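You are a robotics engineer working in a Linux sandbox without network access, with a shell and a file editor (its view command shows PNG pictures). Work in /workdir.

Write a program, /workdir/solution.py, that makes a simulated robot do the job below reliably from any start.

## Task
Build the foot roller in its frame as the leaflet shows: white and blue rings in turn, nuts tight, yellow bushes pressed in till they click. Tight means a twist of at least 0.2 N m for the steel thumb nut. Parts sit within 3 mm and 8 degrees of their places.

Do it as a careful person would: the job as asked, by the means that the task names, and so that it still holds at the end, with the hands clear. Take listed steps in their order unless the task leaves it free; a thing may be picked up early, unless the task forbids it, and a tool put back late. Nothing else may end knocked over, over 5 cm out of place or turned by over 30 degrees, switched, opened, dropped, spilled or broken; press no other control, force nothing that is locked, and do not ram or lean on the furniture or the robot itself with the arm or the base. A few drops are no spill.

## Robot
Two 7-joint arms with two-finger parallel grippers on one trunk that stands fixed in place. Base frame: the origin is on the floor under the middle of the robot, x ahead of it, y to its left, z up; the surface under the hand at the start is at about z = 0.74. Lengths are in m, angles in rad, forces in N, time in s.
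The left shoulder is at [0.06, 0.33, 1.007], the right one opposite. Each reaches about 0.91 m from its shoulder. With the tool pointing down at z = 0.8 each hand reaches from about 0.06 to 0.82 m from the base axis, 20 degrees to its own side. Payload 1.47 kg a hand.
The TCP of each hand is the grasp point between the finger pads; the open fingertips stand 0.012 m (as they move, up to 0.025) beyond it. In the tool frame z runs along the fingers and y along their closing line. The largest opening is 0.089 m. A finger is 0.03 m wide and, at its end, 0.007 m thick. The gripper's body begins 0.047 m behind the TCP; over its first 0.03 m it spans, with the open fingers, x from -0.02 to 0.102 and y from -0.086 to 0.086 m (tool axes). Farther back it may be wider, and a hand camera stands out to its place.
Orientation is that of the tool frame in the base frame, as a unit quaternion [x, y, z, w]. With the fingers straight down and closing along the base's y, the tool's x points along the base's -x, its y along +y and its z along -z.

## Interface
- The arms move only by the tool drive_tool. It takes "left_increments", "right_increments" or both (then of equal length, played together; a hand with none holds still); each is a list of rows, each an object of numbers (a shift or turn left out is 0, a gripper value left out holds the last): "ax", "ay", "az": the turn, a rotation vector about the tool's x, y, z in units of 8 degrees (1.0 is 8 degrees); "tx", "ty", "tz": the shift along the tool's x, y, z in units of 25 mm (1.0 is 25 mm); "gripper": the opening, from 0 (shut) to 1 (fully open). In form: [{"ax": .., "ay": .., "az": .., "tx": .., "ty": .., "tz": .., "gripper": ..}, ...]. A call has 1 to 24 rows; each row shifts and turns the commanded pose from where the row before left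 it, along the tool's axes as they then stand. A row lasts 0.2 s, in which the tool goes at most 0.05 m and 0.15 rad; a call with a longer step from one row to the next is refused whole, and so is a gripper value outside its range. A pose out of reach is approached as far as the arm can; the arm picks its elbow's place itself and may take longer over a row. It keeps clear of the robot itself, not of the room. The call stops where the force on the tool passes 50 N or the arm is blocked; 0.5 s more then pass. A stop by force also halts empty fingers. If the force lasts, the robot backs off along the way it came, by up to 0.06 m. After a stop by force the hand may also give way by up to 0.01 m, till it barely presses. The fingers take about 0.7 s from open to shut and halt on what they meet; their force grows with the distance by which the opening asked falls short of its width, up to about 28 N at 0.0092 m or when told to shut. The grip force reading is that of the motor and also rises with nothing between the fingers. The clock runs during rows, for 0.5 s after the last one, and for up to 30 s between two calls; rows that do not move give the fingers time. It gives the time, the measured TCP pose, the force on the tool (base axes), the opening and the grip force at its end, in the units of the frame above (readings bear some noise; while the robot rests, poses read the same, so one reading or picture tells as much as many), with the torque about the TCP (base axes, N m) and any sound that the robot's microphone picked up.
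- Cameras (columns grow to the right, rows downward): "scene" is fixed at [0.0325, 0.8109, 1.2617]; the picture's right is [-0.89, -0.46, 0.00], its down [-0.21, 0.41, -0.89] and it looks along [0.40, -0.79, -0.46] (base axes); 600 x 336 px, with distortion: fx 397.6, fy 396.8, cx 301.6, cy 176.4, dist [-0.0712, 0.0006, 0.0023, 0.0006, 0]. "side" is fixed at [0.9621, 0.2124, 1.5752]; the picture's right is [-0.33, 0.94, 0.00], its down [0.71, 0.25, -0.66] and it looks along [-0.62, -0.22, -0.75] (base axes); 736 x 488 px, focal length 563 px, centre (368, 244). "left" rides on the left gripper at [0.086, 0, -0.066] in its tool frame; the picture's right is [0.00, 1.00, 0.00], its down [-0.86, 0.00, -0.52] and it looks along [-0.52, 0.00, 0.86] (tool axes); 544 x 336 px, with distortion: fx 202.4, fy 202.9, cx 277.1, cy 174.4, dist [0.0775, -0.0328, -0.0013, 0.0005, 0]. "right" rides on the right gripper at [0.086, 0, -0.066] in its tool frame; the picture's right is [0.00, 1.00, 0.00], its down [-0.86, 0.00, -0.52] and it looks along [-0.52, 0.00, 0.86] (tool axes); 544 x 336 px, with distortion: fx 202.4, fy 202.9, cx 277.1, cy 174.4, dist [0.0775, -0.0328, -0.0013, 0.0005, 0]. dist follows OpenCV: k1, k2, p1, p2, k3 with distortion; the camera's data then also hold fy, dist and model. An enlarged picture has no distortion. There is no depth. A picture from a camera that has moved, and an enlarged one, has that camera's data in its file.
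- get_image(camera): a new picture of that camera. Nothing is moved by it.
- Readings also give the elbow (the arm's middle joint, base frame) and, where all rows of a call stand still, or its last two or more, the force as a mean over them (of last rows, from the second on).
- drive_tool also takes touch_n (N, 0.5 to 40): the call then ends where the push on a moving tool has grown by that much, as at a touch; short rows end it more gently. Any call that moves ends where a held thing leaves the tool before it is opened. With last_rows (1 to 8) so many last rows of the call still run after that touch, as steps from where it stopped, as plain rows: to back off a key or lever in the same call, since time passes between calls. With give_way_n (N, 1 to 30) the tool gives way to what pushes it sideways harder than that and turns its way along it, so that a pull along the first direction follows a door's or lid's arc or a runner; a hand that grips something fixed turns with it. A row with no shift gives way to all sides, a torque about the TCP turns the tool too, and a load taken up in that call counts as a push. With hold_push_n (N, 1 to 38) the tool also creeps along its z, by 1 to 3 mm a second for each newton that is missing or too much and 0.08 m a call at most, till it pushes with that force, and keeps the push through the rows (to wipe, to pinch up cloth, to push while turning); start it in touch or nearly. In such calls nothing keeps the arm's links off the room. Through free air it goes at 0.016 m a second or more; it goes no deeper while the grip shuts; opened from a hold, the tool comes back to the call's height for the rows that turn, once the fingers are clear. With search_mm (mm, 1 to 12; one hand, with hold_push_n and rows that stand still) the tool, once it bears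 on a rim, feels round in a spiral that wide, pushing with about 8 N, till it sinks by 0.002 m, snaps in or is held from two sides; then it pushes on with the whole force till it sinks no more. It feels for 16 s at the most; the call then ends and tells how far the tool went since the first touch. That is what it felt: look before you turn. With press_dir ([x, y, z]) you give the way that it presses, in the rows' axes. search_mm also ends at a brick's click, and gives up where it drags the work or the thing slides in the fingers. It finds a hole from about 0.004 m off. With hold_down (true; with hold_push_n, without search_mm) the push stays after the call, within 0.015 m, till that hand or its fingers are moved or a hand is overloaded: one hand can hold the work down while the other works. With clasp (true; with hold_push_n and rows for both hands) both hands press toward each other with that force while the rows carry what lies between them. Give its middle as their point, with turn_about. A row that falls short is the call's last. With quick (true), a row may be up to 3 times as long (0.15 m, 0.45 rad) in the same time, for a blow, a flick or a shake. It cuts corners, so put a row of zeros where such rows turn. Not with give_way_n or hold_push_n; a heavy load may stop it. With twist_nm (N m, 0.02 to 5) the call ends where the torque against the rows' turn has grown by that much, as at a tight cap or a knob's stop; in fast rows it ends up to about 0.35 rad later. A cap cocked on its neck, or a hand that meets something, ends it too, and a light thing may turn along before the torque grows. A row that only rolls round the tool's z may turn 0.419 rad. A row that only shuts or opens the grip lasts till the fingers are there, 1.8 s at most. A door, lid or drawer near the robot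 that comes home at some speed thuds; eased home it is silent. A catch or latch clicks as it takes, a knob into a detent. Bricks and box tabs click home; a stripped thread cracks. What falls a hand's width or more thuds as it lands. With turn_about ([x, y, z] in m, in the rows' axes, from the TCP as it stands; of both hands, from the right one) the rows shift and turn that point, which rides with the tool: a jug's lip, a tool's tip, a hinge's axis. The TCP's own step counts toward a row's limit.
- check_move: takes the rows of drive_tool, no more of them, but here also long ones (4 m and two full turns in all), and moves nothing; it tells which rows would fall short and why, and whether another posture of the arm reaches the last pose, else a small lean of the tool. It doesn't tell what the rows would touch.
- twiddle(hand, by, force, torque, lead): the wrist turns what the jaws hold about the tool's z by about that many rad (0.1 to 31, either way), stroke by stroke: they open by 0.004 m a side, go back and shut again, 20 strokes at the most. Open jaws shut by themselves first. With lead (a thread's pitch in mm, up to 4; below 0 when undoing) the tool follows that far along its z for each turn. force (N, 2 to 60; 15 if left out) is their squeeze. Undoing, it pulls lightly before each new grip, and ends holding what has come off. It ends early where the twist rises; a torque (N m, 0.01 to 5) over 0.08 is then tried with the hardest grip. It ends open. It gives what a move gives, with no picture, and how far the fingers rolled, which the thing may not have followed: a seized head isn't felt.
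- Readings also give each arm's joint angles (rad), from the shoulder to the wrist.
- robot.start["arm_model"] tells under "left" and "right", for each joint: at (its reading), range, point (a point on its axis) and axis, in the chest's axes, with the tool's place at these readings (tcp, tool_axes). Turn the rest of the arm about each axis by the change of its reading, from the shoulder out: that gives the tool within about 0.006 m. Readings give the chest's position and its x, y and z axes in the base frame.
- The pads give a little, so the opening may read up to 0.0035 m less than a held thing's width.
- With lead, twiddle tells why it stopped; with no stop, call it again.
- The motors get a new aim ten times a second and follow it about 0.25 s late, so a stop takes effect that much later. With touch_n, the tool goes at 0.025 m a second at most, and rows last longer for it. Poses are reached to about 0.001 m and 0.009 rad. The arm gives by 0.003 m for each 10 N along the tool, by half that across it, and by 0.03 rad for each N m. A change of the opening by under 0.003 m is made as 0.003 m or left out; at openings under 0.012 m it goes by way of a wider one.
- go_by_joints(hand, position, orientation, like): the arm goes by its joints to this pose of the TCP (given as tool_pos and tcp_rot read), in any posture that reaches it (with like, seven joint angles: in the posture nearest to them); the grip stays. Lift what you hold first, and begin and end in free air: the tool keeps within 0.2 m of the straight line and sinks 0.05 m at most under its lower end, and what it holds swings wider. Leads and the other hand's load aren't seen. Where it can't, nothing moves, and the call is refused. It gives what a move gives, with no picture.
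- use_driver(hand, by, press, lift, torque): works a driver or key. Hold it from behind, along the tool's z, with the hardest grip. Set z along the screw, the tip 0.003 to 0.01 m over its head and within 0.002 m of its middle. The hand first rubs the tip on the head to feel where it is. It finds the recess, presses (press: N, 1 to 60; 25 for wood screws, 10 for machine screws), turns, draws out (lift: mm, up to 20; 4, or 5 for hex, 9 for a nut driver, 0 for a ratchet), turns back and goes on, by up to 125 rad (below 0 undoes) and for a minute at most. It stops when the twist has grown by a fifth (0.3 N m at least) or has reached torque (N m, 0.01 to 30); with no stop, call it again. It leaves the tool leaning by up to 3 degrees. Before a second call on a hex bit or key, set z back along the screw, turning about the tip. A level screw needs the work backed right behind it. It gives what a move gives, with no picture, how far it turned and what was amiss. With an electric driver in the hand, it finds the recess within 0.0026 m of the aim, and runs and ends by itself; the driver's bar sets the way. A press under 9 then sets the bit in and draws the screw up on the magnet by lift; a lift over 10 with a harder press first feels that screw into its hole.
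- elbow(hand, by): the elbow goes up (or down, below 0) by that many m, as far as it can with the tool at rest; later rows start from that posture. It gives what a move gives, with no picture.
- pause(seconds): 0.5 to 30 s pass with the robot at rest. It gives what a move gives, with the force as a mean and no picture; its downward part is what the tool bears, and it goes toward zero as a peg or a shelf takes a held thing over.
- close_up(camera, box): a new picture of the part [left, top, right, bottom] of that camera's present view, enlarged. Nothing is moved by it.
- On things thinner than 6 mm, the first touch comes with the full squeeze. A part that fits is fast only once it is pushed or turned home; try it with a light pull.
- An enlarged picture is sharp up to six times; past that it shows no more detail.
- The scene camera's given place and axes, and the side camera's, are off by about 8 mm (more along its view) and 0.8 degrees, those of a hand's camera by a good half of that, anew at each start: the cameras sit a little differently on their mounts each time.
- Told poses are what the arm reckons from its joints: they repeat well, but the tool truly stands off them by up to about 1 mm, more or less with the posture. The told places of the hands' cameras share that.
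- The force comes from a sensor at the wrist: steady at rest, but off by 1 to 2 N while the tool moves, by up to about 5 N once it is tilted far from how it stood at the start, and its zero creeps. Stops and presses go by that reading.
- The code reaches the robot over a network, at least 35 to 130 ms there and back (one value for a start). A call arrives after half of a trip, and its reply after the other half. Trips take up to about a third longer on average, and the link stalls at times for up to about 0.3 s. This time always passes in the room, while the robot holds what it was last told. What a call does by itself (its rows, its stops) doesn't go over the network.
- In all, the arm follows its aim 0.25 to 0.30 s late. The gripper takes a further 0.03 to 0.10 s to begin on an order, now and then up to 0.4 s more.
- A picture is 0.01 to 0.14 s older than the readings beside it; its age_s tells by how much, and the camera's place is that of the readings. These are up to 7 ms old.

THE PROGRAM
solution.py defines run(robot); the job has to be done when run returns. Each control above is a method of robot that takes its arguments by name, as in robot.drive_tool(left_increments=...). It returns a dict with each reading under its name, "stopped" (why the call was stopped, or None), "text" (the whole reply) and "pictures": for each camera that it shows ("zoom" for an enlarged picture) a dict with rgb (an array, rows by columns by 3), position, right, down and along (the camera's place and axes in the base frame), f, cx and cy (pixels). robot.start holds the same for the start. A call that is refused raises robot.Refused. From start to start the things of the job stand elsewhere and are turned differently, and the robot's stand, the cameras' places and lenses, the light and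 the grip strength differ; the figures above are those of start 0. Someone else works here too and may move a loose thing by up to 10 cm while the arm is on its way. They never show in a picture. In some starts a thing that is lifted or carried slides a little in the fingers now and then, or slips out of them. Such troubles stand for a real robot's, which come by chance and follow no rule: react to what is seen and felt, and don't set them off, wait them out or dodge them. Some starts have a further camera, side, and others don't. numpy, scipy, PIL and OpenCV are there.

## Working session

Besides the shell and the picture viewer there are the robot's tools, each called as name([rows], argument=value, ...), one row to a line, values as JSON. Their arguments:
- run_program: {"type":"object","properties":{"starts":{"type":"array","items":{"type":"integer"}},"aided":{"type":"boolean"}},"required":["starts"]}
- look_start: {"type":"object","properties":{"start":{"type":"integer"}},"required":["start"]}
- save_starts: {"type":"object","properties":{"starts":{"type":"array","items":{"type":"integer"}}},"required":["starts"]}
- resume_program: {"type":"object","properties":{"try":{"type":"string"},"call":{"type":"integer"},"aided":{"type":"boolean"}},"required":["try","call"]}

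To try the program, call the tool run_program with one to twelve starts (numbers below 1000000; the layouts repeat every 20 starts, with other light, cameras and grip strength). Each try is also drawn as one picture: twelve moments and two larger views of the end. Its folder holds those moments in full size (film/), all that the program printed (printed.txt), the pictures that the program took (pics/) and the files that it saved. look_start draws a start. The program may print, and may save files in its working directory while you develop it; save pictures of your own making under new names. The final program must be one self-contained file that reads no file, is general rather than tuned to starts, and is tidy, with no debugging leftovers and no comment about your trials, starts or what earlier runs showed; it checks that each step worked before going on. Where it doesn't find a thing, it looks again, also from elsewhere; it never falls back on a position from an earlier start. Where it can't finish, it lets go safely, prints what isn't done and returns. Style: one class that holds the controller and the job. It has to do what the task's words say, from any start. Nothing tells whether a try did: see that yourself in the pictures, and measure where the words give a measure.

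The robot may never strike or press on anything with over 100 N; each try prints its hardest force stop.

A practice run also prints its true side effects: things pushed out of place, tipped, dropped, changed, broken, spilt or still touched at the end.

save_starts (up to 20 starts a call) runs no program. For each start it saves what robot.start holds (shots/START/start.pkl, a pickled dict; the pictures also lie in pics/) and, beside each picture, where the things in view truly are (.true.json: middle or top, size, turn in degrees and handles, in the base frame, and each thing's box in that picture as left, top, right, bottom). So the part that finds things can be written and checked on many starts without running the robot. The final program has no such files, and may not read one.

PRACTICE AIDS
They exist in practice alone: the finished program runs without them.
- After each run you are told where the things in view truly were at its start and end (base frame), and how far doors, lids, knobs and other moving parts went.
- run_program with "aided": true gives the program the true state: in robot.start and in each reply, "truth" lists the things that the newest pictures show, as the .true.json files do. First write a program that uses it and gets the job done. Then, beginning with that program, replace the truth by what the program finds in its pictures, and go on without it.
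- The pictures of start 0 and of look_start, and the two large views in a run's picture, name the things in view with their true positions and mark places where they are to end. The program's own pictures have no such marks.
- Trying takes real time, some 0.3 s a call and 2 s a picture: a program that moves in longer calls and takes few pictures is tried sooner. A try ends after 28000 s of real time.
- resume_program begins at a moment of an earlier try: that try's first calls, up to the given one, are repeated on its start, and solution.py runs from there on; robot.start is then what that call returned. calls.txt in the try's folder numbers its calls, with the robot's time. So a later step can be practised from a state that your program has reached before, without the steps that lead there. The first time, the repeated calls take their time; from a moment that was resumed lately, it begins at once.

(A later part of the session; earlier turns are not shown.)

```bash
cd /workdir; ls -d runs/027* runs/028*; for r in runs/028*; do echo $r; cut -c1-150 $r/printed.txt | uniq -c; grep -h "find_lying\|pick_up" $r/log.txt | cut -c1-190 | head -8; done; cat dev/x6.py | head -30; grep -l -i shaft dev/x*.py
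```

```text
runs/027_start0
runs/027_start1
runs/027_start2
runs/027_start3
runs/027_start4
runs/027_start5
runs/027_start6
runs/027_start7
runs/028_start0
runs/028_start1
runs/028_start2
runs/028_start3
runs/028_start0
      1 Trying again: the shaft has slipped out of the fingers.
      3 Trying again: there is no room to grip the fallen shaft.
      1 Trying again: the fallen shaft was not found.
      2 Trying again: there is no room to grip the fallen shaft.
      1 Stopped because there is no room to grip the fallen shaft. Not done: shaft, shaft.
      1 fitted 0 calls 474
 fit21 find_lying_shaft shaft 0.52 d[2.8, 0.0, 0.8, -0.5, 10.1, -0.0] at[378.0, -11.5, 760.8] tilt80 [0.44, 0.49, 0.55, 0.55] [('hexago', [0.378, -0.011, 0.761], 79)]
 fit24 find_lying_shaft shaft 0.48 d[2.9, -0.1, 0.7, -0.4, 10.2, 0.0] at[377.8, -11.4, 760.9] tilt80 [0.37, 0.46, 0.51, 0.58] [('hexago', [0.378, -0.011, 0.761], 79)]
 fit25 find_lying_shaft shaft 0.32 d[4.6, 0.1, 4.4, -0.7, -11.1, -0.0] at[363.1, -18.5, 762.6] tilt101 [0.39, 0.29, 0.34, 0.29] [('hexago', [0.378, -0.011, 0.761], 79)]
 fit26 find_lying_shaft shaft 0.25 d[2.3, -1.4, -0.6, 3.0, 6.6, -0.0] at[286.1, -46.2, 760.3] tilt83 [0.27, 0.4, 0.12, 0.23] []
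 fit27 find_lying_shaft shaft 0.53 d[2.6, -1.3, -1.3, -0.6, 11.3, -0.0] at[378.0, -11.1, 760.6] tilt79 [0.4, 0.55, 0.57, 0.5] [('hexago', [0.378, -0.011, 0.761], 79)]
 fit30 find_lying_shaft shaft 0.39 d[4.1, 0.4, 0.0, -0.2, 7.5, -0.0] at[377.4, -12.1, 762.1] tilt83 [0.42, 0.32, 0.49, 0.36] [('hexago', [0.378, -0.011, 0.761], 79)]
 fit31 find_lying_shaft shaft 0.35 d[4.6, 0.1, 4.4, -0.7, -10.7, -0.0] at[363.1, -18.5, 762.6] tilt101 [0.38, 0.29, 0.36, 0.33] [('hexago', [0.378, -0.011, 0.761], 79)]
 fit32 find_lying_shaft shaft 0.25 d[-0.3, 1.4, -0.5, -2.9, 5.5, 0.0] at[285.8, -46.4, 757.7] tilt85 [0.19, 0.35, 0.21, 0.28] []
runs/028_start1
      1 Trying again: the shaft has slipped out of the fingers.
      6 Trying again: the fallen shaft was not found.
      1 Stopped because the fallen shaft was not found. Not done: shaft, shaft.
      1 fitted 0 calls 938
 fit21 find_lying_shaft shaft 0.27 d[-12.5, 1.0, -2.2, 0.5, -6.8, -0.0] at[492.9, -58.7, 745.5] tilt97 [0.24, 0.3, 0.26, 0.27] []
 fit22 find_lying_shaft shaft 0.22 d[-4.4, -0.4, -3.5, -4.0, -8.2, -0.0] at[555.4, -116.8, 753.6] tilt98 [0.22, 0.31, 0.21, 0.18] []
 fit23 find_lying_shaft shaft 0.32 d[-2.5, 4.0, 0.3, 3.4, -10.4, 0.0] at[539.9, -56.3, 755.5] tilt100 [0.28, 0.35, 0.39, 0.28] [('hexago', [0.524, -0.06, 0.76], 81)]
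 fit24 find_lying_shaft shaft 0.31 d[-2.1, 2.3, 2.6, 3.9, 11.3, 0.0] at[500.1, -60.3, 755.9] tilt79 [0.34, 0.28, 0.34, 0.28] [('hexago', [0.524, -0.06, 0.76], 81)]
 fit25 find_lying_shaft shaft 0.26 d[2.8, -0.5, 0.1, -3.2, 3.2, 0.0] at[435.7, -45.4, 760.8] tilt87 [0.23, 0.34, 0.19, 0.29] []
 fit26 find_lying_shaft shaft 0.44 d[0.3, -2.3, -2.6, 3.8, -8.5, 0.0] at[512.6, -60.2, 758.3] tilt98 [0.37, 0.5, 0.45, 0.44] [('hexago', [0.524, -0.06, 0.76], 81)]
 fit27 find_lying_shaft shaft 0.42 d[-8.6, -2.2, 2.1, -3.1, -7.7, -0.0] at[520.4, -3.3, 749.4] tilt98 [0.42, 0.23, 0.52, 0.43] []
 fit28 find_lying_shaft shaft 0.22 d[4.0, 0.3, 2.0, -0.2, 7.8, -0.0] at[497.2, -62.9, 762.0] tilt82 [0.21, 0.2, 0.27, 0.23] [('hexago', [0.524, -0.06, 0.76], 81)]
runs/028_start2
      2 Trying again: the shaft has slipped out of the fingers.
      6 Trying again: the right arm fell short of its aim.
      1 Stopped because the right arm fell short of its aim. Not done: shaft.
      7 Trying again: the right arm fell short of its aim.
      1 The right hand is not clear of the work: the right arm fell short of its aim.
      1 fitted 1 calls 330
 fit21 find_lying_shaft shaft 0.35 d[0.3, -1.7, 1.8, -3.1, 13.6, 0.0] at[413.2, 55.1, 758.3] tilt76 [0.28, 0.27, 0.43, 0.55] [('hexago', [0.412, 0.054, 0.76], 80)]
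 fit22 find_lying_shaft shaft 0.29 d[2.0, 2.1, -4.4, 3.3, -1.1, 0.0] at[430.9, 58.2, 760.0] tilt91 [0.33, 0.19, 0.32, 0.26] [('hexago', [0.412, 0.054, 0.76], 80)]
 fit23 find_lying_shaft shaft 0.36 d[-5.2, 1.6, 1.9, 3.0, 1.1, 0.0] at[420.2, 1.2, 752.8] tilt89 [0.25, 0.48, 0.35, 0.36] []
 fit24 find_lying_shaft shaft 0.37 d[-5.0, 1.7, -0.3, 3.0, 1.0, 0.0] at[420.2, 0.9, 753.0] tilt89 [0.23, 0.42, 0.34, 0.39] []
 fit25 find_lying_shaft shaft 0.62 d[1.7, 1.3, 0.3, 1.9, 9.7, 0.0] at[412.2, 54.3, 759.7] tilt80 [0.55, 0.62, 0.61, 0.7] [('hexago', [0.412, 0.054, 0.76], 80)]
 fit27 find_lying_shaft shaft 0.49 d[-11.5, 3.9, -1.2, -0.7, -5.2, 0.0] at[387.4, -259.1, 746.5] tilt95 [0.33, 0.48, 0.5, 0.61] [('hexago', [0.387, -0.26, 0.748], 93)]
 fit28 find_lying_shaft shaft 0.29 d[-11.8, -4.1, -2.7, -4.1, 9.5, 0.0] at[370.8, -259.1, 746.2] tilt80 [0.17, 0.27, 0.39, 0.32] [('hexago', [0.387, -0.26, 0.748], 93)]
 fit29 find_lying_shaft shaft 0.18 d[-11.8, -4.1, 0.1, -0.3, 7.0, -0.0] at[334.6, -207.6, 746.2] tilt83 [0.17, 0.11, 0.19, 0.19] []
runs/028_start3
      1 Trying again: the shaft has slipped out of the fingers.
      1 Trying again: the fallen shaft was not found.
      1 Trying again: the shaft has slipped out of the fingers.
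      4 Trying again: the fallen shaft was not found.
      1 Stopped because the fallen shaft was not found. Not done: shaft, shaft.
      1 fitted 0 calls 982
 fit21 find_lying_shaft shaft 0.25 d[-0.0, 0.3, 0.3, -0.8, -1.5, 0.0] at[385.9, 103.2, 758.0] tilt91 [0.25, 0.25, 0.31, 0.21] []
 fit22 find_lying_shaft shaft 0.55 d[0.1, -2.5, 0.3, 0.1, -0.3, 0.0] at[491.5, 106.0, 758.1] tilt90 [0.44, 0.64, 0.46, 0.69] [('hexago', [0.492, 0.105, 0.76], 90)]
 fit24 find_lying_shaft shaft 0.42 d[-17.0, -3.9, 3.9, -0.1, -0.9, -0.0] at[723.7, 361.1, 741.0] tilt91 [0.23, 0.51, 0.49, 0.36] [('hexago', [0.725, 0.363, 0.748], 93)]
 fit25 find_lying_shaft shaft 0.30 d[-14.7, -3.4, -1.5, -2.5, 9.2, -0.0] at[712.8, 352.8, 743.3] tilt81 [0.34, 0.26, 0.24, 0.38] [('hexago', [0.725, 0.363, 0.748], 93)]
 fit26 find_lying_shaft shaft 0.14 d[3.9, 1.7, -2.0, 1.1, 15.9, -0.0] at[721.2, 289.3, 761.9] tilt74 [0.1, 0.18, 0.19, 0.1] []
 fit27 find_lying_shaft shaft 0.53 d[-16.1, -3.7, 1.9, 3.6, -7.8, -0.0] at[725.0, 362.6, 741.9] tilt98 [0.39, 0.56, 0.55, 0.51] [('hexago', [0.725, 0.363, 0.748], 93)]
 fit29 find_lying_shaft shaft 0.47 d[-17.3, 2.0, -2.3, -0.1, -2.7, 0.0] at[723.4, 368.1, 740.7] tilt93 [0.42, 0.31, 0.52, 0.63] [('hexago', [0.724, 0.365, 0.748], 93)]
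 fit30 find_lying_shaft shaft 0.31 d[-12.2, 3.8, -2.0, 3.4, 7.5, 0.0] at[706.4, 364.9, 745.8] tilt82 [0.34, 0.3, 0.26, 0.33] [('hexago', [0.724, 0.365, 0.748], 93)]
_wrap("plan_raising", lambda self, r, lying: _L(" raising", r.hand, round(r.cost, 2), _six(r.target), "grip", _six(r.grip), "hole", r.hole is not None and _six(r.hole @ r.grip)))
def _PRE(job):
    rng = np.random.default_rng(int(job.robot.start["pictures"]["left"]["rgb"].sum()) % 100000 + len(job.fitted))
    real, count = job.robot._r, {}
    class Dropper:
        start, Refused = real.start, real.Refused
        def __getattr__(s, n): return getattr(real, n)
        def drive_tool(s, **k):
            import sys
            names = [sys._getframe(i).f_code.co_name for i in range(1, 7)]
            rows = k.get(job.hand + "_increments")
            step = len(job.fitted)
            if job.held and job.held.kind is _WHAT and "bring" in names and "travel" in names and len(rows) > 7 and count.get(step, 0) < _TIMES:
                count[step] = count.get(step, 0) + 1
                at = int(rng.uniform(0.1, 0.8) * len(rows))
                rows[at]["gripper"] = (job.held.kind.width + 0.004) / FULL_GAP
                k[job.hand + "_increments"] = rows[:at + 4]
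                st = dict(real.drive_tool(**k)); st["stopped"] = "injected: the held thing left the tool"
                return st
            return real.drive_tool(**k)
    job.robot._r = Dropper()
    full = leaflet()
    globals()["leaflet"] = lambda: [full[i] for i in _PARTS]
_WHAT, _TIMES, _PARTS = SHAFT, 1, (0, 1)
dev/x3.py
dev/x5.py
dev/x6.py
dev/x9.py
```

```bash
cd /workdir; cat src/55_rescue.py; sed -n '/^def gripper_boxes/,/^$/p;/^def fingertip/,/^$/p;/^def hand_pose/,/^$/p;/^def part_kind/,/^RINGS/p;/^def shaft_outline/,/^$/p' solution.py
```

```text
    # ------------------------------------------------------------------ fallen parts

    def circle_round(self, point):
        """Takes the camera to four sides of a point, on the arm nearer to it; yields a wide view from each."""
        self.use_near(point)
        rise = max(TRAVEL_Z - point[2], 0.13)
        for way in polygon(0.5 * (rise + 0.1), np.arange(4) * np.pi / 2):
            spot = point + (*way, 0)
            spot[0] = min(spot[0], max(point[0], self.frame[0, 3] + 0.12))
            yield self.look_from_over(spot, point[2] + rise, 0.45).view

    def sweep(self, near):
        """Yields wide views from four sides: of where a part fell, then of the rest of the bench."""
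        for centre in (near[:3, 3], *(self.frame[:3, 3] + (0, y, 0) for y in (0.25, -0.25, 0))):
            yield list(self.circle_round(np.array([*centre[:2], TABLE_Z])))

    def open_bench(self):
        """The cells of the map that belong to the mat or to what lies on it."""
        bench = cv2.morphologyEx(self.mat.astype(np.uint8), cv2.MORPH_CLOSE, np.ones((51, 51), np.uint8)) > 0
        return self.share_in(bench & (self.depth_in_clutter() == 0), 8 * MM) > 0.99

    def votes(self, kind, views, level=TABLE_Z + 12 * MM):
        """For each cell, the share of the views that show a kind's colour there."""
        charts = [self.chart(view, level) for view in views]
        return sum(getattr(chart, kind.colour) for chart in charts) / sum(chart.seen for chart in charts).clip(2)

    def suspects(self, kind, views, known, near):
        """Spots where the views show a kind's colour that no known thing accounts for, the likeliest first."""
        on_bench, found = self.open_bench(), []
        for thing in known:
            on_bench &= np.linalg.norm(MAP[..., :2] - thing.pose[:2, 3], axis=2) > thing.kind.half[1] + 3 * MM
        on_frame = np.all(np.abs(carry(np.linalg.inv(self.frame), MAP)[..., :2]) < PLATE.half[::-1] + 5 * MM, 2)
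        for level, area in ((TABLE_Z + 12 * MM, on_bench), (self.frame[2, 3] + PLATE_TOP + 10 * MM, on_frame)):
            scores = cv2.GaussianBlur(self.share_in(self.votes(kind, views, level) * area, 11 * MM), (0, 0), 2)
            for row, col in np.argwhere((scores > 0.2) & (scores == maximum_filter(scores, 15))):
                spot = (MAP_X[row], MAP_Y[col], level)
                found.append((distance(pose(spot), near) + 0.3 * self.on_fixture(spot) - scores[row, col], spot))
        return [np.array(spot) for _, spot in sorted(found) if not self.in_line_with_spindle(spot)]

    def clearance(self, kind, waist):
        """How far the lowest point of a part in any pose stands over the bench."""
        underside = kind.solid(carry(np.linalg.inv(waist), waist[:3, 3] - UP))
        return carry(waist, underside[:, :3])[:, 2].min() - self.bench_z

    def examine(self, kind, spot):
        """Measures from four sides how a part lies near a spot; gives the fit of its waist, or None."""
        guess = pose(spot + 3 * MM * UP)
        views = [self.zoom(kind.solid, guess, 25 * MM) for _ in self.circle_round(spot)]
        places = self.search(views, kind.solid, guess, (15 * MM, 15 * MM, 12 * MM, np.pi, np.pi, 0), 3 * MM)
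        places = [place for place in places if self.clearance(kind, place) > -5 * MM]
        best_by_tilt = {round(tilt_of(place) / 0.8): place for place in reversed(places)}
        fits = [self.fit(views, kind.solid, place, (3 * MM, 3 * MM, 3 * MM, 0.2, 0.2, 0), step=1.2 * MM, fine=MM)
                for place in best_by_tilt.values()]
        fits = [seen for seen in fits if self.clearance(kind, seen.pose) > -3.5 * MM]
        best = max(fits, key=lambda seen: seen.share, default=None)
        least = 0.38 if kind in RINGS else 0.45
        if best is None or best.share < least or self.in_line_with_spindle(best.pose[:3, 3]):
            return None
        if kind in RINGS and best.pose[2, 2] < 0:
            best.pose = best.pose @ pose(turn=(np.pi, 0, 0))
        return best

    def find_fallen(self, kind, near, known):
        """The waist's pose of a part that is not among the known things. A doubtful fit is the last resort."""
        tried, doubtful = [], []
        for views in self.sweep(near):
            for spot in self.suspects(kind, views, known, near)[:5]:
                if all(np.linalg.norm(spot - other) > 15 * MM for other in tried):
                    tried.append(spot)
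                    if (seen := self.examine(kind, spot)) is not None:
                        if kind in RINGS or seen.share > 0.56:
                            return seen.pose
                        doubtful.append(seen)
        if doubtful:
            return max(doubtful, key=lambda seen: seen.share).pose
        self.astray = None
        raise RuntimeError(f"the fallen {kind.name} was not found")

    def righting_grips(self, kind, waist):
        """Yields the ways to hold a part in any pose: the tool's pose, and how it is to lean to stand the part up.

        A grip that is not across the part's rim cannot stand it up, but can move it into the open.
        """
        axis, middle = waist[:3, 2], waist[:3, 3]
        rim_line = middle + axis * kind.waist * np.linspace(-1, 1, 7)[:, None]
        yaws = np.arctan2(axis[1], axis[0]) + np.arange(24) * 15 * DEG
        for yaw, lean in product(yaws, (-0.5, -0.25, 0, 0.25, 0.45, 0.85)):
            centred, askew = hand_pose(middle, yaw, lean), abs(axis[:2] @ polygon(1, yaw + np.pi / 2))
            width = 2 * kind.half[1] * np.sqrt(1 - askew ** 2) + kind.height * askew
            turn = np.arctan2(axis @ centred[:3, 0], -axis @ centred[:3, 2])
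            turn = wrap(turn - 0.3, np.pi) + 0.3 if kind in RINGS else turn
            righted = np.clip(turn, -0.5, 1.0) if askew < 0.3 else 0.0
            left_to_do = 6 * abs(turn - righted) + askew if askew < 0.3 else 25 - 3 * askew
            strain = 0.3 * abs(lean) + 2 * (lean > 0.5)
            failures = self.failures(self.hand, centred @ pose(-fingertip(width) * UP))
            for aside, bite in product(np.arange(-12, 13, 4) * MM, np.array([-3, -1, 1, 3, 5, 7]) * MM):
                offset = pose((aside, 0, bite - fingertip(width)))
                target, grip = centred @ offset, hand_pose((0, 0, 0), 0, righted) @ offset
                x, _, z = carry(np.linalg.inv(target), rim_line).T
                cover = np.minimum(15 * MM - np.abs(x), fingertip(width) - z).clip(0, 5 * MM).mean()
                if cover > 1.5 * MM and self.reaches(self.hand, target):
                    tips = carry(grip, [(x, 0, fingertip(width)) for x in (-15 * MM, 15 * MM)])
                    fall = max(kind.waist - kind.height - tips[:, 2].min(), 0)
                    cost = left_to_do + strain + 10 * failures + (fall / 10 - cover / 2) / MM
                    yield SimpleNamespace(cost=cost, hand=self.hand, lean=lean, target=target, width=width,
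                                          grip=shifted(grip, (fall - kind.waist) * UP))

    def plan_righting(self, kind, waist):
        """Chooses the best grip on a fallen part for which there is room."""
        ground = column(pose(waist[:3, 3]), (0.1, 0.11), self.bench_z)
        points = np.vstack([self.obstacles(), ground])
        points, options = points[np.linalg.norm(points - waist[:3, 3], axis=1) < 0.3], []
        for option in self.righting_grips(kind, waist):
            room = self.room(option.target, option.width + SPARE_GAP, points)
            if room > 1.5 * MM:
                option.cost -= min(room, 5 * MM) / (3 * MM)
                options.append(option)
        return min(options, key=lambda option: option.cost, default=None)

    def rescue(self, kind):
        """Finds the part that has gone astray and sees to it that it lies flat on the open mat."""
        for _ in range(6):
            waist = self.find_fallen(kind, self.astray.pose, self.astray.others)
            flat = tilt_of(waist) < 13 * DEG and self.clearance(kind, waist) < 3 * MM
            if flat and not self.on_fixture(waist[:3, 3], kind.half[1]):
                place = upright((*waist[:2, 3], self.bench_z + kind.height))
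                self.forget(place)
                self.things.append(SimpleNamespace(kind=kind, pose=place, score=MEASURED))
                self.astray = None
                return
            self.stand_up(kind, waist)
        raise RuntimeError(f"the {kind.name} does not stay upright")

    def stand_up(self, kind, waist):
        """Takes a fallen part and puts it on the mat as nearly upright as one grip allows."""
        self.forget(waist)
        plan = self.plan_righting(kind, waist)
        if plan is None:
            self.use(OTHER[self.hand])
            plan = self.plan_righting(kind, waist)
        if plan is None:
            raise RuntimeError(f"there is no room to grip the {kind.name}")
        self.pick_up(kind, plan)
        return self.put_down(self.hand)

    def pick_up(self, kind, plan):
        """Feels down to a fallen part, as deeply as what it lies on allows, grips it and lifts it."""
        self.use(plan.hand)
        self.failed.append(plan)
        self.travel(self.raised(plan.target), plan.width + SPARE_GAP)
        if self.feel(plan.target, 5):
            if self.tool()[2, 3] > plan.target[2, 3] + 12 * MM:
                raise RuntimeError(f"the hand met something over the {kind.name}")
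            self.move(shifted(self.tool(), 2 * MM * UP))
        self.pinch(kind, min(kind.height, plan.width) - 8 * MM, plan.width + 5 * MM)
        self.note_grip(kind, plan.grip, None)
        self.failed.clear()
        self.move(shifted(self.aim, 35 * MM * UP), speed=0.08)
        self.untwist()
def hand_pose(position, yaw, lean=0.0):
    """The tool pointing down; a positive lean raises its camera."""
    return upright(position, yaw) @ pose(turn=(0, np.pi + lean, 0))

def shaft_outline(eye):
    collar = rim(eye, circle(11.1 * MM), -119 * MM)
    sight = unit(eye[:2])
    hidden = (np.abs(collar[:, :2] @ (sight[1], -sight[0])) < 7.5 * MM) & (collar[:, :2] @ sight < 0)
    return np.vstack([rim(eye, circle(2.6 * MM, corners=16), 0), flanks(eye, 3.94 * MM, -23 * MM, -3 * MM, pieces=10),
                      collar[~hidden], rim(eye, circle(11.1 * MM), -123.2 * MM, (0, 1))])

def part_kind(name, outline, colour, height, half, width, hold, period, waist=0, solid=None):
    """Sizes in mm: half its footprint, its width in the grip, the fingertips' height over its underside.

    A part is gripped along its own y, and fits the same way after a turn by its period (degrees).
    Its solid is the outline by which it is known when it has fallen, with the origin at its waist below the top.
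    """
    return SimpleNamespace(name=name, outline=outline, colour=colour, height=height * MM, half=np.array(half) * MM,
                           width=width * MM, hold=hold * MM, period=period * DEG, waist=waist * MM, solid=solid)


SHAFT = part_kind("shaft", shaft_outline, "shiny", 136, (11, 11), 12, 86, 60)
WHITE = part_kind("white ring", white_outline, "white", 18, (27, 27), 49, 4, 60, 9, turned(9, (18.5, -9, 9)))
BLUE = part_kind("blue ring", blue_outline, "blue", 18, (19, 19), 37, 4, 60, 9, turned(9, (18.4, -9, 9)))
PLATE = part_kind("top plate", plate_outline, "dark", 11, (90, 23), 46, 2.5, 180)
NUT = part_kind("thumb nut", nut_outline, "shiny", 15, (14, 14), 27, 4, 18, 5,
                turned(3.3, (13.3, -5, 5), (7.5, -10, -5)))
BUSH = part_kind("yellow bush", bush_outline, "yellow", 16, (12.5, 12.5), 25, 7.5, 15, 4.75,
                 turned(4.2, (12.5, -4.75, 4.75), (8, -11.25, -4.75)))
RINGS = (WHITE, BLUE)
def fingertip(gap):
    """How far the fingertips stand beyond the TCP."""
    return 25 * MM - 13 * MM * (gap / FULL_GAP) ** 3.2

def gripper_boxes(gap):
    """The gripper's +y half with the wrist, as boxes: from and to along the tool's x, y and z."""
    pad, tip = gap / 2 / MM, fingertip(gap) / MM
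    finger = [[-15, 15, pad, pad + 8, tip - 41, tip], [-9, 9, pad, pad + 14, tip - 41, tip - 8],
              [-14, 14, pad, pad + 16, -47, tip - 41]]
    bend = np.linspace((pad + 14, tip - 42), (55 + 0.76 * pad, -38 - 0.58 * pad), 5)
    link = [[-9, 9, pad, out, -85, front] for out, front in zip(bend[1:, 0], bend[:-1, 1])]
    body = [[-25, 28, 0, 54, -80, -47], [-32, 33, 0, 54, -115, -75], [-39, 39, 0, 54, -170, -115],
            [-58, 0, 0, 18, -116, -77], [0, 110, 0, 18, -115, -63], [-60, 60, 0, 60, -300, -170]]
    return MM * np.array(finger + link + body)
```

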